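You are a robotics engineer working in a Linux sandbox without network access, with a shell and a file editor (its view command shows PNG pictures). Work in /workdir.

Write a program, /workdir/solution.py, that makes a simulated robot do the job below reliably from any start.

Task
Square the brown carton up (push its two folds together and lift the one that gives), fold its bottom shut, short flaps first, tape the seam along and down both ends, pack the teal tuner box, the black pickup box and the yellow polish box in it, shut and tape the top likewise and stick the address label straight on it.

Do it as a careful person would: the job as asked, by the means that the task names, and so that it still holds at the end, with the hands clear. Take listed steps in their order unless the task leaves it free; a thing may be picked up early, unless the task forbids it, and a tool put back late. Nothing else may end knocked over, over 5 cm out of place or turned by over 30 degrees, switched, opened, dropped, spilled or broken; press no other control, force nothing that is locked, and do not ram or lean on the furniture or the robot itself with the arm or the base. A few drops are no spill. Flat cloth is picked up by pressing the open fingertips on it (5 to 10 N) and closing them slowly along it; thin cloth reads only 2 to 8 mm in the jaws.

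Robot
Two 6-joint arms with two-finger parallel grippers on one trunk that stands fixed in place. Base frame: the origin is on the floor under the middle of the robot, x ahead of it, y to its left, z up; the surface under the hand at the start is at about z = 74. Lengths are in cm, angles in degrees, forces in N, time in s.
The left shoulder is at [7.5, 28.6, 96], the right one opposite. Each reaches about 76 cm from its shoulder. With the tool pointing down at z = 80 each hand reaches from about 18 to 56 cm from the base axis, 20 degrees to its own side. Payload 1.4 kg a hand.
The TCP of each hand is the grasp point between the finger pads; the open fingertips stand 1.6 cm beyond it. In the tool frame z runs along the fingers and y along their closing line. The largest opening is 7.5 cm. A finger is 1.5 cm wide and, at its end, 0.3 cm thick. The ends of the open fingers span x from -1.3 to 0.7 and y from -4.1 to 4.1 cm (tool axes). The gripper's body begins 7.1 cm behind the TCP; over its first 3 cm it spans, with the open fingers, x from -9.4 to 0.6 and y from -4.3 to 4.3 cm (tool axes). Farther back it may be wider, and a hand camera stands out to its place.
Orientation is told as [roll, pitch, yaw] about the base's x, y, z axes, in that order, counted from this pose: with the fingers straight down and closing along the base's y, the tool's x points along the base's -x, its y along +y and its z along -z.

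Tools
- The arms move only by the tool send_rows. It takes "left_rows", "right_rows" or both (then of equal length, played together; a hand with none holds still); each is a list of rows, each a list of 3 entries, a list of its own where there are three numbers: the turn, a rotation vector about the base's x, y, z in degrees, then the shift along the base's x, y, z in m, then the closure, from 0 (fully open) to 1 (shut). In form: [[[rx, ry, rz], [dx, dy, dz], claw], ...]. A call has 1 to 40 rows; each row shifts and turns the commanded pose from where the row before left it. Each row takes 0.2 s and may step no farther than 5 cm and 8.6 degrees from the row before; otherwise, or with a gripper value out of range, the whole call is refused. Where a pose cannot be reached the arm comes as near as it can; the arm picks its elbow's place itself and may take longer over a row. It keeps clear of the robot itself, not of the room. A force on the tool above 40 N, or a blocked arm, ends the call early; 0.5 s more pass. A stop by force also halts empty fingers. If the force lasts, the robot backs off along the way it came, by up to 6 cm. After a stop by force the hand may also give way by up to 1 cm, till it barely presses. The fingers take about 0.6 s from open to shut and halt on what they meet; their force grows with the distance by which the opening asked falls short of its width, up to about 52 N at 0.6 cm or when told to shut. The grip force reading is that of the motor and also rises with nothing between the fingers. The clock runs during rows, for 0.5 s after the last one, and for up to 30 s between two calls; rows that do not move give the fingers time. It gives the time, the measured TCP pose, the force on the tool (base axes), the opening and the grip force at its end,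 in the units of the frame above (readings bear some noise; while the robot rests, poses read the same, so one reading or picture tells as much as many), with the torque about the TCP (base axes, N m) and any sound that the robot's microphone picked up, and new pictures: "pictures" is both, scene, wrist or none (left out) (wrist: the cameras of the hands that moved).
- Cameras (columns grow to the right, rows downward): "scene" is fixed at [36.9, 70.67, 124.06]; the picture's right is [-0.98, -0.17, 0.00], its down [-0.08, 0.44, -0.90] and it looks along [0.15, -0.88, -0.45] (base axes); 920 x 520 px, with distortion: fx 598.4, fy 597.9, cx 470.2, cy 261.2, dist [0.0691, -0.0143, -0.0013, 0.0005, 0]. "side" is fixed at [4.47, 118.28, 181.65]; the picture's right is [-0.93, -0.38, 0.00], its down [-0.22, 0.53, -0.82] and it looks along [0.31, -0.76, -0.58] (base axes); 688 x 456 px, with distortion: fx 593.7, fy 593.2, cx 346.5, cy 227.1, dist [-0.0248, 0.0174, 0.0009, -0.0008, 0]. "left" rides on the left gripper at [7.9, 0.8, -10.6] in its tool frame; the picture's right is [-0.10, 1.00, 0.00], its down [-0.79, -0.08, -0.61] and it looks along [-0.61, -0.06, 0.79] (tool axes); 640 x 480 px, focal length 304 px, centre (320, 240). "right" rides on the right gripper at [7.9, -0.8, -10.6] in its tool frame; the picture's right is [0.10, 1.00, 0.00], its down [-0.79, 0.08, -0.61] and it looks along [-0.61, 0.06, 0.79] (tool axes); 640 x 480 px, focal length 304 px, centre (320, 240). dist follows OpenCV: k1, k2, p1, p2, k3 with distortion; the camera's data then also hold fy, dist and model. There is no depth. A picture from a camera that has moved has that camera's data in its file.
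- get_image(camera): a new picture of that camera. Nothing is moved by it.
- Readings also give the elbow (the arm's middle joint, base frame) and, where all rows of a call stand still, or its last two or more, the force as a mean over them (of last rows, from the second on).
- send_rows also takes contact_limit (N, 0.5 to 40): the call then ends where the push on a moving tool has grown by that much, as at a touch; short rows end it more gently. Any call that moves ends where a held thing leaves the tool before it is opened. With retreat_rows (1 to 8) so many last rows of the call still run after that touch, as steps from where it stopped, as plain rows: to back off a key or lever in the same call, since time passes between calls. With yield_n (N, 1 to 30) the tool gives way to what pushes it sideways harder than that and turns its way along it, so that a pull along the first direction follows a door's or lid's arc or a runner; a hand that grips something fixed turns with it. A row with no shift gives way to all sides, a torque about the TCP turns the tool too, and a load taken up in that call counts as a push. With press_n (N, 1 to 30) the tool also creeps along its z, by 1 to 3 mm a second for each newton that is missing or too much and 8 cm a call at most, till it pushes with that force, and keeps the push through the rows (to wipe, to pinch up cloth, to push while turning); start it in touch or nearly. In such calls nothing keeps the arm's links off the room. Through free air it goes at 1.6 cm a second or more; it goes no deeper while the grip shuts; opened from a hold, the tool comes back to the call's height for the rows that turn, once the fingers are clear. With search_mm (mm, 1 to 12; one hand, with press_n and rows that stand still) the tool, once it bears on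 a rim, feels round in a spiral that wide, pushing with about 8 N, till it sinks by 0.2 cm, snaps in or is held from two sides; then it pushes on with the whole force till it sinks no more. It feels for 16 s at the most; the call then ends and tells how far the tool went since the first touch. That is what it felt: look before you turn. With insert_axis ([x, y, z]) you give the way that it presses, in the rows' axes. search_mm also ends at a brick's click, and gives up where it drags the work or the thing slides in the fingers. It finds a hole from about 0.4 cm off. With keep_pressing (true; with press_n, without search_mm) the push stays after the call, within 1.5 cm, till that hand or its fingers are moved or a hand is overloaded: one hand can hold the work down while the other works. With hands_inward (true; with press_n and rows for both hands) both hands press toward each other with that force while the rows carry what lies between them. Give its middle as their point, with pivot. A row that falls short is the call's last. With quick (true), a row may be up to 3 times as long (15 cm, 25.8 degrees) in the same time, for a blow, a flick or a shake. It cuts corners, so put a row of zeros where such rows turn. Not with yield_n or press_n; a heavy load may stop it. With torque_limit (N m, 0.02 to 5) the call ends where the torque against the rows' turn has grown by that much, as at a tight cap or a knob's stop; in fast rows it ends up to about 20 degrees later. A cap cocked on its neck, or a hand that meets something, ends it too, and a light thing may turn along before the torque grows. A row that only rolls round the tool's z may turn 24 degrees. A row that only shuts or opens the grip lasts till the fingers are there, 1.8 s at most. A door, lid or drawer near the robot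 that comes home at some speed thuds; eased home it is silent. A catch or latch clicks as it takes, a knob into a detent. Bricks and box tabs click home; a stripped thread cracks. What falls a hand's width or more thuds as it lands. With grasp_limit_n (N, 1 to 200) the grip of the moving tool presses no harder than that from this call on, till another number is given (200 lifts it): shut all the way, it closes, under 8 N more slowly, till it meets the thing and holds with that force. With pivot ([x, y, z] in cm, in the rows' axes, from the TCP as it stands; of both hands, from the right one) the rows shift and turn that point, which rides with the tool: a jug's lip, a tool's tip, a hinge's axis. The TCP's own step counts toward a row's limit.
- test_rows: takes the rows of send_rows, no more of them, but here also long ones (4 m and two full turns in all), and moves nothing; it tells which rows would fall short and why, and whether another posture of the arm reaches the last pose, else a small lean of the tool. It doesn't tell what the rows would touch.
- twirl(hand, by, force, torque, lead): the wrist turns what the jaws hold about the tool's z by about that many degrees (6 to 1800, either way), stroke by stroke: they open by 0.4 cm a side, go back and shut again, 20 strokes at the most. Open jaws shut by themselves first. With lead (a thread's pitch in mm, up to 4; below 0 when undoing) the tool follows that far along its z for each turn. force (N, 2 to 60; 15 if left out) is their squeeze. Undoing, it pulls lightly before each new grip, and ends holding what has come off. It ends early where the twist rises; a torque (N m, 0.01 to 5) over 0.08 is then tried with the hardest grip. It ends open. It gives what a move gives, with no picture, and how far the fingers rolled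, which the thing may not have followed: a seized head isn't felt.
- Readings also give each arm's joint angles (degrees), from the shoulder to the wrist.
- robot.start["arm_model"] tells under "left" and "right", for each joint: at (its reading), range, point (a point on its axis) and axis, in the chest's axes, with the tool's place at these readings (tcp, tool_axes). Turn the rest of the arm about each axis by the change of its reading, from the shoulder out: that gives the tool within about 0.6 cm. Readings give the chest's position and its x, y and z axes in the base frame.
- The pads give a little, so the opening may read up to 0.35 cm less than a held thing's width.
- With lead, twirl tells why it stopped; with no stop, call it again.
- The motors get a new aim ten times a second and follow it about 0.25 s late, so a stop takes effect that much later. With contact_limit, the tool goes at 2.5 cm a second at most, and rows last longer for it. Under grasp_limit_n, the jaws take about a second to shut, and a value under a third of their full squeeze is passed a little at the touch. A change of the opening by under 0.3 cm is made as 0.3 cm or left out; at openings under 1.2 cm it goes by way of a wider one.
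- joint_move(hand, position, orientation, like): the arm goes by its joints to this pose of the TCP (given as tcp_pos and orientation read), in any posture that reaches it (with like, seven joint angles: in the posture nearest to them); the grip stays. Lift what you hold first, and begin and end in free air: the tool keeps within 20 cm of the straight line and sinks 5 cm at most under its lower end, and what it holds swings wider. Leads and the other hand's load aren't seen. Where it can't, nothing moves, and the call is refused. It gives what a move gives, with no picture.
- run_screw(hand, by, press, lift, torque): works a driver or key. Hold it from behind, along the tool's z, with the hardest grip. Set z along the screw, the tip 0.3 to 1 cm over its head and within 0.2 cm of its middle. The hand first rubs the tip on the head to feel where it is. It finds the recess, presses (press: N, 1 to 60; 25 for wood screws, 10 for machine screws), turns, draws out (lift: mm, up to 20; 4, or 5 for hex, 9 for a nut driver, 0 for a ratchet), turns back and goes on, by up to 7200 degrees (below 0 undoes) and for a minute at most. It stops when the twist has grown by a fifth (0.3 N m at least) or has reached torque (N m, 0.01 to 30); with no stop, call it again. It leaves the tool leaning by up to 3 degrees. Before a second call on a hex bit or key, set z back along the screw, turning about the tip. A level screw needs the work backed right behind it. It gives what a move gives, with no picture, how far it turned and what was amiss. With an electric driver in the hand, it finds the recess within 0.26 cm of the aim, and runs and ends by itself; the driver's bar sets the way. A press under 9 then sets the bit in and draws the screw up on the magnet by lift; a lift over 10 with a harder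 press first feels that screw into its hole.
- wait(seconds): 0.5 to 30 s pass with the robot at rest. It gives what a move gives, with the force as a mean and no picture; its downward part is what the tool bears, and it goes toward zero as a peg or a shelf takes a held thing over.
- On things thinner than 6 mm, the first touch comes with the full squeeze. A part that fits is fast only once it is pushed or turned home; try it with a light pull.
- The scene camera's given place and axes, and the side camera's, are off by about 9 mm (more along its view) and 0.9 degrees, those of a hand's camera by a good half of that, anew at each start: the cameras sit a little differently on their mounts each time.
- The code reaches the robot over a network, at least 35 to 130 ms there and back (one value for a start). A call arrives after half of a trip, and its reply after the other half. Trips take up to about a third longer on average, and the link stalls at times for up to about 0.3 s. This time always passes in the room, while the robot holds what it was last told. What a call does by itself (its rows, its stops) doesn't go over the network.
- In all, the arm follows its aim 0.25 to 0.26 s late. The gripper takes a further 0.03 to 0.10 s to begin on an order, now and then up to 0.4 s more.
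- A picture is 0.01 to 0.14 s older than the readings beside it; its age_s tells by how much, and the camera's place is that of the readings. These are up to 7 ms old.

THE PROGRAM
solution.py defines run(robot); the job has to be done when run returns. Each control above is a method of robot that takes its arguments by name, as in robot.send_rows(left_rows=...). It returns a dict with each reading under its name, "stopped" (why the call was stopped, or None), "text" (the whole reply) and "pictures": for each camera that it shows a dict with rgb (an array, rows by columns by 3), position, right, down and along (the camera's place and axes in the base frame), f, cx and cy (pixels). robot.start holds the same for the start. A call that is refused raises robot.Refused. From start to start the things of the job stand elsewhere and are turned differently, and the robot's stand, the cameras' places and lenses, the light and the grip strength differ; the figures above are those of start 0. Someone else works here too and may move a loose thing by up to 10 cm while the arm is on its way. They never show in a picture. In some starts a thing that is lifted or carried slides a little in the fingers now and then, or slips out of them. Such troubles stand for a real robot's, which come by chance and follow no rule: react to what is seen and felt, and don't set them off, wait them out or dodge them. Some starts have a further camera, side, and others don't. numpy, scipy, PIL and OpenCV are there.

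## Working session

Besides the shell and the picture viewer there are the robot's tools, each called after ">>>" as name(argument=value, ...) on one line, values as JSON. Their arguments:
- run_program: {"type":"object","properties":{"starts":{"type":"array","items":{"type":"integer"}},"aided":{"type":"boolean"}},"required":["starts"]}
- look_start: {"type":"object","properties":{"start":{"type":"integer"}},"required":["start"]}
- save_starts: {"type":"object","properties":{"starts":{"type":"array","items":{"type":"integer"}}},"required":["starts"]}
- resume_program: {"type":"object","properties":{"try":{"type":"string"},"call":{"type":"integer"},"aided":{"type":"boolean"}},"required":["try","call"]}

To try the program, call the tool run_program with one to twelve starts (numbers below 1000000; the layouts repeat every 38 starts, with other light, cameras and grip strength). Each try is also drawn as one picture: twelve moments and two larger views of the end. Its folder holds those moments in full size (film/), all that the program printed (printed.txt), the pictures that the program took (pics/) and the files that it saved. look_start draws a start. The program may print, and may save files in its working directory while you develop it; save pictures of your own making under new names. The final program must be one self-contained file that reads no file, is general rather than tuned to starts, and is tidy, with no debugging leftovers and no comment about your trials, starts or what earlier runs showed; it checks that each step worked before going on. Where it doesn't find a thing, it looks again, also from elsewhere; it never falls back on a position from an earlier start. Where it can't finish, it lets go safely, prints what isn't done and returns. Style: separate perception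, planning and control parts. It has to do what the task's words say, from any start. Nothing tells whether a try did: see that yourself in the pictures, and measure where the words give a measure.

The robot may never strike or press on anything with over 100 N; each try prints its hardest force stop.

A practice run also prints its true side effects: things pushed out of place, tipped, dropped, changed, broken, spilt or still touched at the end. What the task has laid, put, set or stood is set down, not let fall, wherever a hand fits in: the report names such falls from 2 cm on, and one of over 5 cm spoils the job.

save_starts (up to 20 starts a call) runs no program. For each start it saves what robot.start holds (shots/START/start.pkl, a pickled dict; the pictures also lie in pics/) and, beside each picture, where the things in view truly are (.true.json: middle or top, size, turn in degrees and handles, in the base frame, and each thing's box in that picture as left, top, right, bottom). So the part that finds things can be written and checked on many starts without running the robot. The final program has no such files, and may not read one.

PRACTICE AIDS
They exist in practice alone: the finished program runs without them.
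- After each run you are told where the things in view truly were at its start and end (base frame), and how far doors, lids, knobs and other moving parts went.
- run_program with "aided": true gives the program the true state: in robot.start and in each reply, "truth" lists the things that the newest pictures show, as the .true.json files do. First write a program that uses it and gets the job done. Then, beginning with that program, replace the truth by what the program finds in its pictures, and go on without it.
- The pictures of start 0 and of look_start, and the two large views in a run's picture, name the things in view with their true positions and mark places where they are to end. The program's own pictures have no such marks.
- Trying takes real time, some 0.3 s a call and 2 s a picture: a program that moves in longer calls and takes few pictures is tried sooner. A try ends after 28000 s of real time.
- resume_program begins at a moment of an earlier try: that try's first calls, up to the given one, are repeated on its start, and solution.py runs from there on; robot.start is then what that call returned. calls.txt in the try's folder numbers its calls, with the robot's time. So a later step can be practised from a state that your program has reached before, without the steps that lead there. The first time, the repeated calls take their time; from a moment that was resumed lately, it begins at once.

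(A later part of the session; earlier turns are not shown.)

```bash
cd /workdir; cat src/f2_asquare.py src/f2_clamp.py src/f2_flaps.py src/f2_gun.py
```

```text
# ---------------------------------------------------------------- planning: squaring the carton

SHORT_WALL = RIGHT_FOLD - CREASE
TIP_HEIGHTS = (0.9, 1.15, 0.65, 1.0)
OVERBENT = 135
CLEAR_OF_ROBOT = 17.5


def stop_stages(found, flat, slide, offset, tilt):
    """The shut left hand's aims: leaning outward, its tip backs the left fold and later shoves the carton along."""
    def aim(x, z, lean=30, ahead=0, down=0, share=0.0, frame=flat):
        axes = frame.R @ turn(X, tilt) @ turn(Y, -lean) @ tool_axes(-Z, -Y)
        corner = vec(-0.3 + np.sign(tilt), 0, 1.6)
        return Aim.at(frame(LEFT_FOLD + slide * share + x, offset, z), axes, corner, frame.R @ vec(ahead, 0, -down), 0.0)

    backing = aim(-0.3, 0, down=7)
    return {"above": [aim(-1.2, 8, frame=found)], "beside": [aim(-0.9, 0.45, frame=found)],
            "drag": [aim(-0.3, 0.35, ahead=ahead, frame=frame) for ahead, frame in ((0, found), (3, found), (3, flat), (0, flat))],
            "squeeze": [aim(-0.3, 0.35), backing], "pop": [backing],
            "raise": [backing, backing, aim(-0.3, 1.3, 33, 8), aim(-0.3, 1.3, 35, 8, share=0.36), aim(-0.3, 1.3, 39, 8, share=0.72),
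                      aim(-0.3, 1.0, 43, 8, share=1), aim(-0.3, 0.7, 43, 8, share=1)],
            "leave": [aim(-2, 2.5, 45, share=1), aim(-8, 9, 40, share=1), aim(-14, 17, 30, share=1)]}


def lift_stages(found, flat, slide, offset, tilt, tip):
    """The open right hand's aims: the tip of its outer finger squeezes and lifts the right fold, then both fingers bend it over."""
    def aim(x, z, lean=18, squeeze=0, down=0, share=0.0, pitch=0.0, deep=0.0, frame=flat):
        axes = frame.R @ turn(X, tilt + pitch * max(0, 25 - tilt)) @ turn(Y, lean) @ tool_axes(-Z, -Y)
        corner = vec(0.7 if tilt or pitch else -0.3, -FULL_GAP / 2, 1.6 - deep)
        push = unit(vec(LEFT_FOLD - x, 0, -z)) * squeeze - Z * down
        return Aim.at(frame(x + slide * share, offset, z), axes, corner, frame.R @ push, FULL_GAP)

    def arc(angle, lean, squeeze=0, down=0, share=1.0, pitch=1.0, deep=0.0):
        x, _, z = vec(CREASE + 0.1, 0, CARD) + turn(Y, -angle) @ X * SHORT_WALL
        return aim(x, z, lean, squeeze, down, share, pitch, deep)

    beside = aim(RIGHT_FOLD + 0.6, tip, frame=found)
    return {"above": [beside.away(Z * 7)], "beside": [beside],
            "drag": [aim(RIGHT_FOLD, tip, 18, squeeze, frame=frame) for squeeze, frame in ((0, found), (3, found), (3, flat), (0, flat))],
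            "squeeze": [aim(RIGHT_FOLD + 0.3, tip)] * 2 + [aim(RIGHT_FOLD, tip), aim(RIGHT_FOLD, tip, 18, 8)],
            "pop": [aim(RIGHT_FOLD, tip + 2.5, 18, squeeze) for squeeze in (10, 18, 26)]
            + [arc(22, 18, 18, 0, 0, 0, 0.3), arc(34, 18, 12, 0, 0, 0, 0.4)],
            "raise": [arc(48, 18, 6, 0, 0, 0, 0.45), arc(62, 18, 3, 0, 0, 0, 0.5), arc(62, 17, 9, 0, 0, 0.3, 0.2),
                      arc(72, 15, 9, 0, 0.36, 0.6, 0.2), arc(86, 12, 9, 0, 0.72, 0.9, 0.2), arc(100, 8, 9, deep=0.2), arc(102, -4, 9, 8)],
            "leave": [arc(102, -4, 4, 10)],
            "bend": [arc(angle, -4, 0, 10) for angle in (112, 125, 135, 142)] + [arc(angle, -4, 0, 6) for angle in (130, 115, 100, 90)],
            "release": [arc(90, -4).away(flat.R @ vec(0.7, 0, 5))]}


def plan_squaring(room, found, tip):
    """Both hands' aims for each stage of squaring, and the frame of the front wall afterwards."""
    grips = sorted((abs(offset) / 12 + abs(tilt - 12) / 80, offset, tilt) for offset in (0, -2, 2, -3.6, 3.6) for tilt in (0, 12, 24, 36))
    conditions = dict(ignore=(CARTON, "table"), least=-1.0, enough=1.2)
    best, plan = -math.inf, None
    for slide, aside in itertools.product(sorted(range(6, 15, 2), key=lambda slide: abs(found(slide, 0, 0)[1] - 1)), (0, 1.5)):
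        tube = lying_tube(found @ Pose(X * slide), OVERBENT).blocks()
        corners = np.vstack([line(*block.corners()[[0, 3, 7, 4, 0]]) for block in tube])
        drag = found.R[:, 0] * aside + X * max(0, CLEAR_OF_ROBOT - corners[corners[:, 2] > TABLE_Z + 8, 0].min())
        flat = found.shifted(drag)
        left = room.rank("left", ((cost, stop_stages(found, flat, slide, *grip)) for cost, *grip in grips), **conditions)
        right = room.rank("right", ((cost, lift_stages(found, flat, slide, *grip, tip)) for cost, *grip in grips), **conditions)
        ease = min(left[0], right[0], room.space(corners + drag, [CARTON]) - 0.3) - aside / 3
        if ease > best + 0.15:
            best, plan = ease, ({"left": left[1], "right": right[1]}, flat @ Pose(X * slide))
        if best > 0.5:
            break
    if best < -1.2:
        raise Trouble("there is no room to square the carton")
    return plan


# ---------------------------------------------------------------- planning: carrying the carton between both hands

CLAMP_FORCE = 9.0
END_FACE = WALL_HALF[0] + CARD / 2
SIDE_FACE = WALL_HALF[1] + CARD / 2


def clamp_options(hand, lines):
    """Ways for a shut hand to press on an end wall while the line between the hands (x) goes through a list of poses."""
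    inward = -SIDE[hand] * X
    stations = ([(lines[0], out, 0) for out in (3, 0.6, -0.1)] + [(line, 0, CLAMP_FORCE) for line in lines]
                + [(lines[-1], out, 0) for out in (0, 3)])
    for lean, side, twist in itertools.product((38, 46, 30, 54), range(-75, 76, 15), range(0, 360, 20)):
        axes = turn(X, side) @ turn(Y, -SIDE[hand] * lean) @ tool_axes(inward, Y) @ turn(Z, twist)
        facing = inward @ axes
        if facing[0] > 0.2:
            corner = vec(0.7, 0.25 * np.sign(facing[1]), 1.6)
            yield abs(lean - 38) / 60 + abs(facing[1]), [
                Aim.at(line(-inward * (END_FACE + out)), line.R @ axes, corner, line.R @ inward * force, 0.0) for line, out, force in stations]


def plan_clamp(room, lines):
    """Both hands' aims for a list of lines between them. They keep out of the space in which the carton may turn."""
    touched = [[Block(line, (2 * END_FACE, 30, 30))] for line in lines[:1] * 3 + lines + lines[-1:] * 2]
    return {hand: room.choose(hand, clamp_options(hand, lines), ignore=[CARTON], touched=touched, least=0.5, enough=2.0) for hand in SIDE}


def level(pose, across, height):
    """A level line along a pose's x, at a distance across it and a height over the table."""
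    place = pose(0, across, 0)
    return Pose((*place[:2], TABLE_Z + height), turn(Z, pose.yaw))


def stand_up_lines(tube, goal):
    """The lying tube, taken near its bottom end, swings upright as it is lifted. The tube's y points to that end."""
    return ([level(tube, 4.2, height) for height in (7.5, 13, 17, 19.8)]
            + [level(tube, 4.2, 19.8).toward(level(goal, 0.8, 19.8), 0.5), level(goal, 0.8, 19.8), level(goal, 0.8, 17.3)])


def shift_lines(below, carton, goal):
    return [level(carton.toward(goal, s), 0, below + 3 + lift) for s, lift in ((0, 0), (0, 1.2), (0.5, 1.2), (1, 1.2), (1, 0))]


def turn_over_lines(carton, goal):
    """The carton, taken low and to one side, rolls over as it is lifted, and is let down about the edge of its bottom."""
    rising = ((2, 9.1), (0.5, 11.5), (-1.5, 13.2), (-2.5, 14), (-2.5, 15.5))
    sinking = ((10, 15.5), (7.5, 13.7), (3.6, 12.8), (0.4, 11.2), (-2, 9.3))
    return [level(carton, *station) for station in rising] + [level(goal, *station) for station in sinking]


def outline(block):
    return Shape().solid(block, None, 3.0).rims


def plan_carry(room, make_lines, start, goal, below):
    """Takes the carton from a level frame as far toward another as arms and room allow. Returns the aims and the frame reached."""
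    for share in (1, 0.8, 0.6, 0.4, 0.2, 0):
        reached = start.toward(goal, share)
        if share and room.space(outline(standing(reached, below).hull()), [CARTON]) < 1.2:
            continue
        try:
            return plan_clamp(room, make_lines(start, reached)), reached
        except Trouble:
            continue
    raise Trouble("the hands have no room to take the carton")


# ---------------------------------------------------------------- planning: folding the flaps

CREASE_TORQUE = (31.0, 46.0)
SPAN_OFFSET = 2.4
HOLD_FORCE = 19.0
FAR_FLAP_ANGLES = (0, 18, 35, 45, 56, 71)
PINCHED_UP_TO = 45


def crease_force(axis, angle, reach):
    return CREASE_TORQUE[axis] / reach * np.interp(angle, (0, 11, 60), (0, 1, 0.8))


def fold_options(carton, axis, side, stations, offsets, drag=0.0):
    """Ways to fold a flap with the pad of the outer finger; stations are (angle, reach from the hinge, gap)."""
    upright = carton.flap(axis, side, 0)
    across, out = upright.R[:, 0], upright.R[:, 2]
    tilts = [(tilt, fade) for tilt in range(-48, 49, 12) for fade in (0, 0.004)[:1 + (abs(tilt) > 20)]]
    for offset, camera, (tilt, fade), lean, growth in itertools.product(offsets, (1, -1), tilts, (0, 12, 24, 36), (0, 0.15, 0.3)):
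        aims = []
        for angle, reach, gap in stations:
            flap = carton.flap(axis, side, angle)
            axes = turn(across, lean + growth * angle) @ turn(out, tilt * (1 - fade * angle)) @ tool_axes(-Z, camera * across)
            outer = np.sign(axes[:, 1] @ out)
            corner = vec(-0.3 - np.sign(round(axes[2, 0], 3)), outer * (gap / 2 + 0.25 * (lean + (1 + growth) * angle > 90)), 1.6)
            push = -(flap.R[:, 2] + flap.R[:, 1] * drag * math.cos(math.radians(angle))) * crease_force(axis, angle, reach)
            place = flap(0, reach, CARD / 2) + carton.pose.R[:, 1 - axis] * offset
            aims.append(Aim.at(place, axes, corner, push, gap))
        beside = aims[0].away(out * (aims[0].gap / 2 - 0.5))
        yield lean / 60 + growth / 2 + abs(tilt) / 150 + abs(offset - offsets[0]) / 10, [beside.away(Z * 3.5), beside] + aims


def span_aim(carton, angle, load=1.0):
    """The open left hand with one fingertip on the left short flap; at 90 degrees the other meets the right one."""
    flap = carton.flap(0, 1, angle)
    side = carton.pose.R[:, 1]
    axes = turn(carton.pose.R[:, 0], -28) @ tool_axes(-Z, side)
    corner = vec(0.7, FULL_GAP / 2, 1.6)
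    reach = WALL_HALF[0] - FULL_GAP / 2
    return Aim.at(flap(SPAN_OFFSET, reach, CARD / 2), axes, corner, -flap.R[:, 2] * load * crease_force(0, angle, reach), FULL_GAP)


def pinch_options(carton):
    """Ways for the right hand to take the far long flap by its corner, turn it, and push it on with the jaws ajar."""
    seam = carton.pose.R[:, 0]
    for tilt in range(30, 81, 5):
        aims = []
        for angle in FAR_FLAP_ANGLES:
            flap, held = carton.flap(1, -1, angle), carton.flap(1, -1, min(angle, PINCHED_UP_TO))
            axes = turn(held.R[:, 2], tilt) @ tool_axes(-held.R[:, 1], -seam)
            if angle <= PINCHED_UP_TO:
                aims.append(Aim.at(flap(0, 6.6, 0) - seam * 9.4, axes, vec(-0.3, 0, 0.3), -Z * max(0, angle - 20) / 3.5, 0.0))
            else:
                pad = vec(0.7, np.sign(axes[:, 1] @ held.R[:, 2]) * 1.3, 1.6)
                aims.append(Aim.at(flap(0, 5.4, CARD / 2) - seam * 8.5, axes, pad, -Z * 13, 2.6))
        around = aims[0].changed(gap=3.0)
        yield abs(tilt - 55) / 100, [around.away(-around.pose.R[:, 2] * 4.5), around] + aims


def fin_options(carton):
    """Ways for the shut right hand to press both long flaps down with the edge of its fin, laid across the seam,
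    and later to press beside the seam."""
    tip = vec(-1.3, 0, 1.6)
    stations = ((4.2, 9.0, 0), (4.2, 6.3, 1), (3.8, 4.0, 6), (3.4, 1.8, 11), (2.6, 0.0, HOLD_FORCE),
                (2.6, 1.5, 0), (-5.0, 1.5, 0), (-5.0, 0.0, HOLD_FORCE - 2))
    for along, swing, roll in itertools.product((1, 4, 7), (95, 80, 65, 50), (0, -15, -30)):
        axes = carton.pose.R @ turn(Z, swing) @ turn(Y, 2 - roll / 6) @ turn(X, roll) @ tool_axes(X - Z, X + Z)
        aims = [Aim.at(carton.pose(along, across, SHUT_HEIGHT + height), axes, tip, -Z * force, 0.0) for across, height, force in stations]
        yield abs(swing - 85) / 60 + abs(roll) / 40 + abs(along - 3) / 12, aims


def plan_short_flaps(room, carton):
    """The aims with which the left and the right hand fold the short flaps in."""
    stations = {"left": [(angle, 6.4, 4.0) for angle in (0, 20, 40, 60, 75, 75, 75)],
                "right": [(0, 6.6, 3.8), (20, 6.6, 3.8), (40, 6.6, 3.8), (60, 6.4, 3.8), (78, 6.1, 3.8), (90, 5.3, 1.5), (102, 4.6, 1.5)]}
    touched = {hand: [carton.blocks(max(20, angle)) for angle, _, _ in some[:1] * 2 + some] for hand, some in stations.items()}
    left = room.choose("left", fold_options(carton, 0, 1, stations["left"], [2.5]), ignore=[CARTON], touched=touched["left"])
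    others = [aim.posture("left") for aim in left[:-1] + [span_aim(carton, 92)]]
    right = room.choose("right", fold_options(carton, 0, -1, stations["right"], [2.5, 1.5, 3.5]), others, ignore=[CARTON], touched=touched["right"])
    return left, right


def plan_far_flap(room, carton, left):
    """The right hand's aims at the far long flap: near it, about it, and at each of its angles."""
    touched = [carton.blocks(92, (-4, angle))[:-1] for angle in (0, 0) + FAR_FLAP_ANGLES]
    return room.choose("right", pinch_options(carton), [left] * 5 + [None] * 3, ignore=[CARTON], touched=touched, least=0.3)


def plan_near_flap(room, carton, right):
    """The left hand's aims that push the near long flap down while the right hand holds the far one."""
    stations = [(angle, reach, 4.5) for angle, reach in ((0, 6.9), (12, 7.0), (24, 7.0), (38, 7.0), (56, 6.8), (74, 6.5), (91, 6.2))]
    touched = [carton.blocks(92, (max(20, angle), PINCHED_UP_TO)) for angle, _, _ in stations[:1] * 2 + stations]
    return room.choose("left", fold_options(carton, 1, 1, stations, [-3, -1]), right, ignore=[CARTON], touched=touched)


# ---------------------------------------------------------------- planning: the tape gun

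def handle_grasp(along, pitch, camera):
    """The tool's pose in the gun's frame, with the hand's camera toward the nose (1) or the handle's end (-1)."""
    return Pose((along, HANDLE_Y, -0.5), tool_axes(turn(Y, -pitch) @ -Z, X * camera))


TAPE_FORCE = 8.0
TAPING_GRASP = handle_grasp(-6.0, 10, 1)


def gun_load(grasp):
    return placed(GUN_BALLS, grasp.inv())


def swing_poses(start, goal, count=6):
    """Poses of the lying gun on the way from one pose to another, turning about its roll."""
    hub = Pose(ROLL)
    return [(start @ hub).toward(goal @ hub, k / (count - 1)) @ hub.inv() for k in range(count)]


def swing_options(poses):
    for along, pitch in itertools.product((-7.5, -9.0, -10.5), (0, -10, -20, -30)):
        aims = [Aim(pose @ handle_grasp(along, pitch, -1), gap=0.0) for pose in poses]
        first, last = aims[0].changed(gap=6.0), aims[-1].changed(gap=6.0)
        yield abs(pitch + 10) / 40 + abs(along + 9) / 10, [first.away(Z * 6), first] + aims + [last, last.away(Z * 6)]


def plan_swing(room, start, goal, other):
    """The left hand's aims that drag the lying gun to another pose."""
    poses = swing_poses(start, goal)
    if min(room.space(pose(GUN_BALLS[:, :3]), [GUN]) for pose in poses[1:]) < 2.6:
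        raise Trouble("something is in the tape gun's way")
    touched = [[block.on(pose) for block in GUN_BLOCKS[:2]] for pose in poses[:1] * 2 + poses + poses[-1:] * 2]
    return room.choose("left", swing_options(poses), other, ignore=[GUN], touched=touched, least=0.5)


def plan_park(room, table, carton):
    """Where the gun is best to lie for the left hand to take it up for taping, beside the carton."""
    def worth(gun):
        grasp = Aim(gun @ TAPING_GRASP, gap=6.0)
        points = gun(GUN_BALLS[:, :3])
        return min(min(room.ease("left", aim, ignore=(GUN, CARTON)) for aim in (grasp, grasp.away(Z * 7))),
                   room.space(points, (GUN, CARTON)) - 2, carton.hull().distances(points).min() / 2 - 1,
                   -table.distances(gun(GUN_MIDDLE) - Z * 10)) - 0.03 * abs(gun.yaw - 47) - 0.05 * np.linalg.norm(gun(ROLL)[:2] - (37, 27))

    return max((Pose((x, y, TABLE_Z + GUN_WIDTH / 2), turn(Z, heading)) @ Pose(-ROLL)
                for x, y, heading in itertools.product((34, 37, 40), (24, 27, 30), (40, 47, 54))), key=worth)


def gun_on(carton, along, height, handle):
    """The gun with its roller at a place over the seam and its handle raised by an angle from the way it goes."""
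    nose = turn(Y, -handle) @ -X
    axes = carton.pose.R @ np.column_stack([nose, np.cross(Y, nose), Y])
    return Pose(carton.pose(along, 0, height) - axes @ ROLLER, axes)


def roller_aim(carton, along, height, handle, ahead=0.0, up=0.0):
    """The left hand's aim that puts the roller at a place over the seam and presses it ahead and up."""
    return Aim(gun_on(carton, along, height, handle) @ TAPING_GRASP, carton.pose.R @ vec(ahead, 0, up), TAPING_GRASP.inv()(ROLLER), 0.0)


def taping_strokes(carton):
    """The aims of the strokes that lay the tape up the right wall, along the seam and down the left wall, and cut it."""
    end, top, press = WALL_HALF[0] + CARD / 2 + ROLLER_RADIUS, SHUT_HEIGHT + ROLLER_RADIUS, TAPE_FORCE
    strokes = {"near": [(-end - 3, 0.6, 88), (-end - 0.6, 0.6, 88)],
               "start": [(-end, 0.6, 88, press)],
               "up": [(-end, 0.2, 88, press), (-end, 4.4, 88, press)],
               "over": [(-end - 0.4, 4.4, 88), (-end - 0.4, top + 0.8, 88), (-10, top + 0.8, 88), (-10, top, 88, 0, -press - 2),
                        (-6.8, top, 86, 0, -press - 2)],
               "along": [(-1, top, 68, 0, -press - 1), (5, top, 52, 0, -press), (9.9, top, 42, 0, -press)],
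               "down": [(9.9, top + 0.7, 42), (end + 0.7, top + 0.7, 38), (end + 0.6, 4.3, 36), (end, 4.3, 36, -press), (end, 0.3, 36, -press)],
               "cut": [(end, -0.7, 38, -4), (end, -0.7, 58, -4), (end + 3, -0.2, 52)]}
    return {name: [roller_aim(carton, *station) for station in stations] for name, stations in strokes.items()}


def plan_hold(room, carton):
    """The right hand's aims that hold the flaps down, clear of the left hand's strokes with the gun."""
    strokes = taping_strokes(carton)
    if min(joint_margin("left", aim.pose) for aims in strokes.values() for aim in aims) < 3:
        raise Trouble("the carton stands where it cannot be taped")
    early, late = (Sweep([aim.posture("left", gun_load(TAPING_GRASP)) for name in names for aim in strokes[name]])
                   for names in (("near", "up", "over"), ("along", "down", "cut")))
    return room.choose("right", fin_options(carton), [None] * 4 + [early] * 3 + [late], ignore=[CARTON], least=0.0)


WORK_PLACES = ((41, 1, 38), (39.5, 3, 41), (42.5, 2, 38.5), (38, 4.5, 44), (44, 3, 39), (36.5, 5, 46))


def plan_work_place(room, table):
    """The level frame at which the carton is folded and taped: well on the table, with room for the gun's strokes."""
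    def worth(frame):
        cartons = [standing(frame, below) for below in (OPEN_HEIGHT, SHUT_HEIGHT)]
        aims = [aim for carton in cartons for stroke in taping_strokes(carton).values() for aim in stroke]
        return min(min(room.clearance(aim.posture("left", gun_load(TAPING_GRASP)), ignore=(GUN, CARTON, "table")) for aim in aims),
                   room.space(outline(cartons[0].hull()), (GUN, CARTON)) - 2, -table.distances(frame.p - Z * 19) - 7, 2.5)

    return max((Pose((x, y, TABLE_Z), turn(Z, heading)) for x, y, heading in WORK_PLACES), key=worth)
```

```bash
cd /workdir; cat src/g_ctl.py src/g_eyes.py src/f2_boxes.py
```

```text
# ---------------------------------------------------------------- control: moving the arms

JOINT_STIFFNESS = vec(330, 380, 400, 18, 11.5, 11.5)
JOINT_GIVE = np.degrees(1 / JOINT_STIFFNESS) + GEAR_GIVE
OTHER = {"left": "right", "right": "left"}
JOINT_LAG = vec(0.07, 0.12, 0.08, 0.33, 0.27, 0.32)
JOINT_DROOP = vec(-0.07, 0.13, -0.02, -0.04, -0.05, -0.05)


class Arms:
    """Moves both arms in true coordinates, by way of their models."""

    def __init__(self, robot, room):
        self.robot, self.room, self.reply = robot, room, robot.start
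        self.models = {hand: ArmModel(hand) for hand in SIDE}
        self.opening = {hand: self.gap(hand) for hand in SIDE}
        self.load = {hand: None for hand in SIDE}
        self.weight = {hand: (0.0, FINGERTIP) for hand in SIDE}
        self.command, self.aim, self.trim, self.lag = {}, {}, {}, {}
        for hand in SIDE:
            self.rebase(hand)

    def rebase(self, hand):
        """Takes the place where an arm stands as its command."""
        self.command[hand] = Pose(self.reply[hand + "_tcp_pos"], from_rpy(self.reply[hand + "_orientation"]))
        self.aim[hand] = Aim(self.pose(hand), gap=self.opening[hand])
        self.trim[hand], self.lag[hand] = np.zeros(6), np.zeros(6)

    def recalibrate(self, models):
        self.models = models
        for hand in SIDE:
            self.aim[hand] = Aim(self.pose(hand), gap=self.opening[hand])

    def readings(self, hand):
        return np.delete(np.array(self.reply[hand + "_joint angles"], float), 2)

    def pose(self, hand):
        return self.models[hand].tool(self.readings(hand))

    def gap(self, hand):
        return float(self.reply[hand + "_finger_gap"])

    def force(self, hand):
        return np.array(self.reply[hand + "_force"], float)

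    def posture(self, hand):
        return Posture(hand, inverse(hand, self.pose(hand)), self.gap(hand), self.load[hand])

    def carrying(self, hand, q):
        weight, middle = self.weight[hand]
        return joint_torques(hand, q, Z * weight, forward(hand, q)(middle))

    def commands_for(self, hand, track):
        """The poses to command so that the soft, rubbing joints follow a list of aims."""
        commands, last = [self.command[hand]], self.models[hand].readings(self.aim[hand].pose)
        for aim in track:
            q = self.models[hand].readings(aim.pose)
            if q is None or last is None:
                raise Trouble(f"a place is out of the {hand} arm's reach")
            self.lag[hand], last = np.clip(self.lag[hand] + q - last, -JOINT_LAG, JOINT_LAG), q
            torques = joint_torques(hand, q, aim.push, forward(hand, q)(aim.point)) + self.carrying(hand, q)
            q = q + torques * JOINT_GIVE + self.lag[hand] + self.trim[hand] - JOINT_DROOP
            if min((q - JOINT_LOW).min(), (JOINT_HIGH - q).min()) < 0.5:
                raise Trouble(f"a place is out of the {hand} arm's reach")
            commands.append(forward(hand, q))
        return commands

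    def play(self, tracks, **options):
        """Plays lists of aims, one aim a row. Returns whether all rows ran."""
        commands = {hand: self.commands_for(hand, track) for hand, track in tracks.items()}
        rows = {hand: [] for hand in tracks}
        for k in range(len(next(iter(tracks.values())))):
            steps = {hand: (poses[k + 1].p - poses[k].p, rotvec(poses[k + 1].R @ poses[k].R.T)) for hand, poses in commands.items()}
            parts = int(max(max(np.linalg.norm(shift) / 4.8, np.linalg.norm(spin) / 8.3) for shift, spin in steps.values())) + 1
            for hand, (shift, spin) in steps.items():
                if tracks[hand][k].gap is not None:
                    self.opening[hand] = tracks[hand][k].gap
                claw = float(np.clip(1 - self.opening[hand] / FULL_GAP, 0, 1))
                rows[hand] += [[(spin / parts).tolist(), (shift / parts / 100).tolist(), claw]] * parts
        count = len(next(iter(rows.values())))
        calls = math.ceil(count / 40)
        for k in range(calls):
            part = slice(k * count // calls, (k + 1) * count // calls)
            self.reply = self.robot.send_rows(**{hand + "_rows": rows[hand][part] for hand in rows}, **options)
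            if self.reply["stopped"] or "out of reach" in self.reply["text"]:
                for hand in tracks:
                    self.opening[hand] = FULL_GAP * (1 - rows[hand][part][0][2])
                    self.rebase(hand)
                return False
        for hand, track in tracks.items():
            self.command[hand], self.aim[hand] = commands[hand][-1], track[-1].changed(gap=self.opening[hand])
        return True

    def move(self, goals, pace=2.5, rest=0, **options):
        """Moves along straight lines through a pose or aim, or a list of them, for each hand; pace is in cm a row."""
        goals = {hand: [g if isinstance(g, Aim) else Aim(g) for g in (goal if isinstance(goal, list) else [goal])]
                 for hand, goal in goals.items()}
        tracks = {hand: [self.aim[hand]] for hand in goals}
        for k in range(max(map(len, goals.values()))):
            legs = {hand: (tracks[hand][-1], aims[min(k, len(aims) - 1)]) for hand, aims in goals.items()}
            length = max(max(a.pose.gap(b.pose)[0], a.pose.gap(b.pose)[1] / 3, np.linalg.norm(a.push - b.push) / 5)
                         for a, b in legs.values())
            count = max(1, math.ceil(length / pace))
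            for hand, (a, b) in legs.items():
                tracks[hand] += [a.toward(b, (n + 1) / count) for n in range(count)]
        return self.play({hand: track[1:] + track[-1:] * rest for hand, track in tracks.items()}, **options)

    def grip(self, hand, gap, **options):
        return self.play({hand: [self.aim[hand].changed(gap=gap)] * 2}, **options)

    def withdraw(self, hand, distance):
        """Draws a hand back along its fingers."""
        aim = self.aim[hand]
        return self.move({hand: aim.away(-aim.pose.R[:, 2] * distance)}, 2.0)

    def travel(self, hand, goal, ignore=(), pace=4.0):
        """Takes one arm to an aim by a free way."""
        if joint_margin(hand, goal.pose) < 1:
            raise Trouble(f"a place is out of the {hand} arm's reach")
        for _ in range(2):
            way = [inverse(hand, self.aim[hand].pose)]
            way += self.room.route(hand, way[0], inverse(hand, goal.pose), max(self.gap(hand), goal.gap or 0),
                                   self.posture(OTHER[hand]), self.load[hand], ignore)
            track = []
            for a, b in zip(way, way[1:]):
                shift, spin = forward(hand, a).gap(forward(hand, b))
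                count = math.ceil(max(shift * 1.1, spin / 1.9, np.abs(b - a).max() / 2) / pace + 0.01)
                track += [Aim(forward(hand, a + (b - a) * (n + 1) / count)) for n in range(count)]
            track[len(track) // 3:] = [aim.changed(gap=goal.gap) for aim in track[len(track) // 3:]]
            self.trim[hand] = np.zeros(6)
            if self.play({hand: track + [goal]}):
                return
        raise Trouble(f"the {hand} arm was stopped on its way")

    def place(self, hand):
        return self.pose(hand)(self.aim[hand].point)

    def miss(self, hand):
        return self.place(hand) - self.aim[hand].place

    def relax(self, hand):
        """Stops a hand's push, where it is."""
        self.move({hand: self.aim[hand].away(self.miss(hand))}, 1.0)

    def strain(self, hand):
        q = self.readings(hand)
        carried = np.degrees(self.carrying(hand, q) / JOINT_STIFFNESS)
        return inverse(hand, self.command[hand]) - q - carried - self.trim[hand] - self.lag[hand] + JOINT_DROOP

    def felt(self, hand):
        """The force with which the tool pushes, from how far the joints give way."""
        q = self.readings(hand)
        give = [np.degrees(joint_torques(hand, q, axis, forward(hand, q)(self.aim[hand].point)) / JOINT_STIFFNESS) for axis in (X, Y, Z)]
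        return np.linalg.lstsq((np.array(give) / JOINT_LAG).T, self.strain(hand) / JOINT_LAG, rcond=None)[0]

    def settle(self, *hands, within=0.15):
        """Makes up for what is left of the joints' friction and of a load's weight, in free air."""
        for _ in range(3):
            off = [hand for hand in hands if np.linalg.norm(self.miss(hand)) > within]
            if not off:
                return
            for hand in off:
                miss = inverse(hand, self.aim[hand].pose) - inverse(hand, self.pose(hand))
                self.trim[hand] = np.clip(self.trim[hand] + 0.7 * miss, -3, 3)
            self.play({hand: [self.aim[hand]] for hand in off})

    def look(self, hand, slack=9):
        picture = self.robot.get_image(camera=hand)["pictures"][hand]
        in_the_way = np.vstack([self.posture(OTHER[hand]).bulk, self.posture(hand).upper_arm])
        return View(hand, picture, self.readings(hand), self.gap(hand), self.models[hand], in_the_way, slack)


# ---------------------------------------------------------------- control: looking

SURVEY = ((34, -30, 100, -10, -5, 40), (36, -28, 104, -30, 15, 70), (48, -12, 98, 10, -25, 60), (28, -6, 90, -30, -15, 80),
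          (42, -4, 96, 0, -45, 15), (44, -26, 98, 0, -35, -10), (34, -12, 104, 0, -18, 0), (32, -2, 96, 10, -20, -55),
          (34, 0, 108, 20, 10, -65), (36, -24, 90, 30, 15, -90), (32, -28, 106, 20, 0, -90), (42, -22, 106, 10, -20, -40))
UNSEEN = [Block(Pose((60, 0, TABLE_Z + 4)), (200, 200, 10)), Block(Pose((50, -62, 100)), (200, 40, 200)),
          Block(Pose((50, 0, TABLE_Z), turn(Y, 24)) @ Pose((10, 0, 14)), (20, 200, 30))]
SIGHT = unit(vec(0, -0.3, 1))


def mirrored(hand, x, y, z, roll, pitch, yaw, gap=None):
    """An aim that is given for the right hand, for either hand."""
    s = -SIDE[hand]
    return Aim(Pose((x, s * y, z), from_rpy((s * roll, pitch, s * yaw))), gap=gap)


REST = {hand: mirrored(hand, 30, -32, 104, 0, -20, 0) for hand in SIDE}


def sight_options(hand, mount, target, distance, heading, drop, gap, here):
    """Ways to get a target into the free part of the hand's picture, seen about along a heading and from a height angle."""
    upright = tool_axes(SIGHT, X).T
    for swing, more, roll, back in itertools.product((0, -20, 20, -40, 40, -60, 60), (0, 12, -12, 25), range(-90, 91, 30), (0, 5)):
        way = turn(Z, heading + swing) @ turn(Y, drop + more) @ X
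        axes = tool_axes(way, turn(Z, heading + swing) @ Y) @ turn(Z, roll) @ upright
        pose = Pose(target - way * (distance + back), axes) @ mount.inv()
        yield abs(swing) / 50 + abs(more) / 25 + back / 10 + here.gap(pose)[1] / 200, [Aim(pose, gap=gap)]


class Eyes:
    """Takes pictures with the hands' cameras and keeps track of where the things are."""

    def __init__(self, arms):
        self.arms, self.room = arms, arms.room
        self.places, self.table, self.carton = {}, None, None

    def survey(self):
        """Looks over the table from many sides, learns the arms' errors from the pictures and finds the things."""
        arms, views = self.arms, []
        self.room.blocks["surroundings"] = UNSEEN
        for hand in SIDE:
            arms.travel(hand, REST[hand])
        for hand in SIDE:
            for spot in SURVEY:
                arms.travel(hand, mirrored(hand, *spot, FULL_GAP))
                views.append(arms.look(hand, slack=31))
            arms.travel(hand, REST[hand])
        arms.recalibrate(calibrate(views, match_features(views)))
        self.table = find_table(views)
        for name, thing in THINGS.items():
            self.note(name, find(thing, views, self.table) or self.seek(name))
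        self.room.bound(self.table, find_leaflet(views, self.table), self.places[GUN])

    def note(self, name, pose):
        self.places[name] = pose
        self.room.put(name, pose)
        return pose

    def forget(self, name):
        self.places.pop(name, None)
        self.room.blocks.pop(name, None)

    def screens(self, *shown):
        return self.room.obstacles(("table", "surroundings", *shown))

    def look_at(self, hand, target, distance, heading=None, drop=52):
        """A view of a place; unless a heading is given, from the hand's own side."""
        arms = self.arms
        heading = Pose(R=tool_axes(Z, target - arm_base(hand))).yaw if heading is None else heading
        options = sight_options(hand, arms.models[hand].mount, target, distance, heading, drop, arms.opening[hand], arms.pose(hand))
        aims = self.room.choose(hand, sorted(options, key=lambda option: option[0]), arms.posture(OTHER[hand]), arms.load[hand], least=2.0, enough=2.6)
        arms.travel(hand, aims[0])
        return arms.look(hand)

    def seek(self, name):
        """Looks over the whole table for a thing, with whichever hands are free to."""
        views = []
        hands = sorted(SIDE, key=lambda hand: (hand == "left") != (name == GUN))
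        for hand in (hand for hand in hands if self.arms.aim[hand].push @ Z > -1):
            for x, y in ((35, 32), (55, 28), (45, 5), (30, 12)):
                try:
                    views.append(self.look_at(hand, vec(x, SIDE[hand] * y, TABLE_Z), 34))
                except Trouble:
                    continue
            self.arms.travel(hand, REST[hand])
            pose = find(THINGS[name], views, self.table, self.screens(name)) if views else None
            if pose:
                return pose
        raise Trouble(f"the {name} is not to be seen")

    def locate(self, name, views):
        """Where a thing lies now: near where it was, as some views show, or else wherever further looks find it."""
        thing, last = THINGS[name], self.places[name]
        fit = Fit(thing.shape, views, self.screens(name))
        pose = fit.search(last, 1, 5)
        if fit.agreement(pose)[0] > 1.25 * SOUND_FIT:
            return self.note(name, pose)
        hand = views[0].hand
        wider = [self.look_at(hand, last.p, 32, heading) for heading in (None, 60 * SIDE[hand])]
        return self.note(name, find(thing, views + wider, self.table, self.screens(name)) or self.seek(name))

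    def stays(self, name, *hands):
        """Whether a thing still lies where it was, as the hands see it from where they are."""
        last, before = self.places[name], [self.arms.aim[hand] for hand in hands]
        shift, spin = last.gap(self.locate(name, [self.arms.look(hand) for hand in hands]))
        return shift < 0.3 and spin < 1.5 and all(aim is self.arms.aim[hand] for aim, hand in zip(before, hands))

    def inspect(self, build, guess, flaps=(0, 0), hands=tuple(SIDE), shears=(0, -10, 10)):
        """Looks at the opened carton, which build makes for a shear in a level frame. Returns that frame and the shear."""
        middle, views = (guess @ build(0).pose).p, []
        for distance, heading, reach, swing in ((36, 50, 3, 10), (42, 10, 12, 40)):
            views += [self.look_at(hand, middle, distance, -SIDE[hand] * heading) for hand in hands]
            pose, shear, agreement = fit_carton(build, guess, views, flaps, self.screens(CARTON), reach, swing, shears)
            if agreement > SOUND_CARTON:
                return pose, shear
        raise Trouble("the carton is not as it should be")

    def expect(self, carton, above=OPEN_HEIGHT):
        self.places.pop(CARTON, None)
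        self.carton, self.room.blocks[CARTON] = carton, [carton.hull(above)]
        return carton

    def tube(self, flat):
        """The frame of the lying carton's front wall, and its shear."""
        self.expect(lying_tube(flat, 90))
        flat, shear = self.inspect(lambda shear: lying_tube(Pose(), 90 - shear), flat, shears=(0, -12, 12, 24, 36))
        self.expect(lying_tube(flat, 90 - shear))
        return flat, shear

    def standing(self, flaps=(0, 0), **ways):
        """The carton, which stands about where it was expected."""
        below = self.carton.below
        frame, shear = self.inspect(functools.partial(standing, Pose(), below), self.carton.ground, flaps, **ways)
        return self.expect(standing(frame, below, shear), HINGE_HEIGHT[1] + FLAP * math.cos(math.radians(min(flaps))))


# ---------------------------------------------------------------- planning: the boxes and the label

BERTHS = {"teal tuner box": (3.9, 0.0, (12, 17, 22)), "black pickup box": (-3.8, 0.0, (12, 17, 22)),
          "yellow polish box": (-3.2, 3.5, (6, 11))}
FLOOR = 2 * CARD - SHUT_HEIGHT
BOX_PLAY = 1.7


def box_grasps(size):
    """Poses of the tool in a box's frame, with its jaws across the box and its fingers leaning from the camera's side."""
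    for lean, along in itertools.product((0, 10, 20, 30, 40), (0, -1.5, 1.5, -3)):
        yield abs(lean - 15) / 100 + abs(along) / 8, Pose((along, 0, size[2] / 2 - 1.1), tool_axes(turn(Y, -lean) @ -Z, -X))


def berth_options(carton, name, grasp):
    """Ways to lower a box into the carton and to draw the open hand out. The hand leans away from the near wall."""
    (across, height, rolls), size = BERTHS[name], BOXES[name]
    side = np.sign(across)
    for along, roll, rise in itertools.product((1.5, 3, 4.2, 0), rolls, (0, 10, 20)):
        if abs(along) + size[0] / 2 > WALL_HALF[0] - 1:
            continue
        edge = vec(along, across - side * size[1] / 2, FLOOR + height)
        berth = Pose((along, across, FLOOR + height + size[2] / 2)).turned(X, side * roll, edge)
        over = Pose((along / 2, across / 3, OPEN_HEIGHT + size[2] / 2 + 2), turn(Y, -rise))
        rim = Pose((along, across / 3, OPEN_HEIGHT - 4), turn(Y, -rise / 2))
        clear = berth.shifted(berth.R[:, 2] * (6 - height))
        way = [Aim(carton.pose @ pose @ grasp, gap=size[1]) for pose in (over, rim, clear, berth.toward(clear, 0.3), berth)]
        yield rise / 100 + roll / 60, way + [aim.changed(gap=size[1] + 1.0) for aim in way[::-1]]


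def pick_options(box, grasp):
    """Ways to come down round a box; the hand may roll a little against it."""
    for half, roll in itertools.product((0, 180), (0, -10, 10, -20, 20)):
        pose = box.pose @ Pose((0, 0, abs(roll) / 40), turn(Z, half) @ turn(X, roll)) @ grasp
        around = Aim(pose, gap=min(FULL_GAP, box.size[1] + BOX_PLAY + abs(roll) / 20))
        yield abs(roll) / 12, [around.away(pose.R @ grasp.R.T @ Z * 5), around, around.changed(gap=box.size[1]).away(Z * 7)]


def box_balls(size):
    return np.array([(x * (size[0] / 2 - 1.6), y * (size[1] / 2 - 1.6), 0, size[2] / 2 + 0.3) for x in np.linspace(-1, 1, 4) for y in (-1, 1)])


LABEL_HOLD = vec(-LABEL_SIZE[0] / 2 + 1.0, 0.0, 0.0)
PAD = vec(0.0, 0.0, 0.6)


def label_grasp(pitch, camera, swing=0):
    """The tool's pose in the label's frame, whose x leads from the free end along it. The jaws stand one over the other."""
    axes = turn(Y, pitch) @ turn(Z, swing) @ tool_axes(X, camera * Y)
    return Pose(LABEL_HOLD - axes @ PAD, axes)


def peel_options(label, camera, swing):
    """Ways to take the label by its free end and draw it off the feeder."""
    for pitch in (10, 20, 30):
        around = Aim(label @ label_grasp(pitch, camera, swing), point=PAD, gap=2.4)
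        along, held = label.R[:, 0], around.changed(gap=0.0)
        yield pitch / 40, [around.away(-around.pose.R[:, 2] * 4), around, held.away(Z * 1.5 - along * 2), held.away(Z * 8 - along * 6)]


def lay_options(spot, camera, swing):
    """Ways to lower the label on a spot, far end first, and to draw the jaws off it."""
    reach = LABEL_SIZE[0] / 2 - LABEL_HOLD[0] - 0.1
    for pitch in (24, 30, 36):
        aims = []
        for height, share in ((9.5, 0.0), (6.0, 0.0), (3.5, 0.3), (1.4, 1.0)):
            back = reach - math.sqrt(reach ** 2 - min(height, 6.0) ** 2)
            aims.append(Aim(spot @ label_grasp(20 + share * (pitch - 20), camera, swing).shifted(vec(back, 0, height)), point=PAD, gap=0.0))
        ajar = aims[-1].changed(gap=1.0)
        yield pitch / 60, aims + [ajar, ajar.away(spot.R @ vec(-3, 0, 0.6)), ajar.away(spot.R @ vec(-6, 0, 5))]


def dab_options(spot, places, force=7.0):
    """Ways for the shut left hand to press on places of a spot, three aims for each."""
    for lean, azimuth, twist in itertools.product((10, 20, 30), range(-90, 91, 30), range(0, 360, 45)):
        axes = spot.R @ turn(Z, azimuth) @ turn(Y, lean) @ turn(Z, twist) @ TOOL_DOWN
        corner = vec(-0.3 - np.sign(round(axes[2, 0], 3)), 0, 1.6)
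        down = [Aim.at(spot(*place, 0), axes, corner, -Z * force, 0.0) for place in places]
        yield lean / 40 + (corner[0] < 0) / 2, [aim for dab in down for aim in (dab.away(Z * 1.2), dab, dab.away(Z * 1.2))]
```

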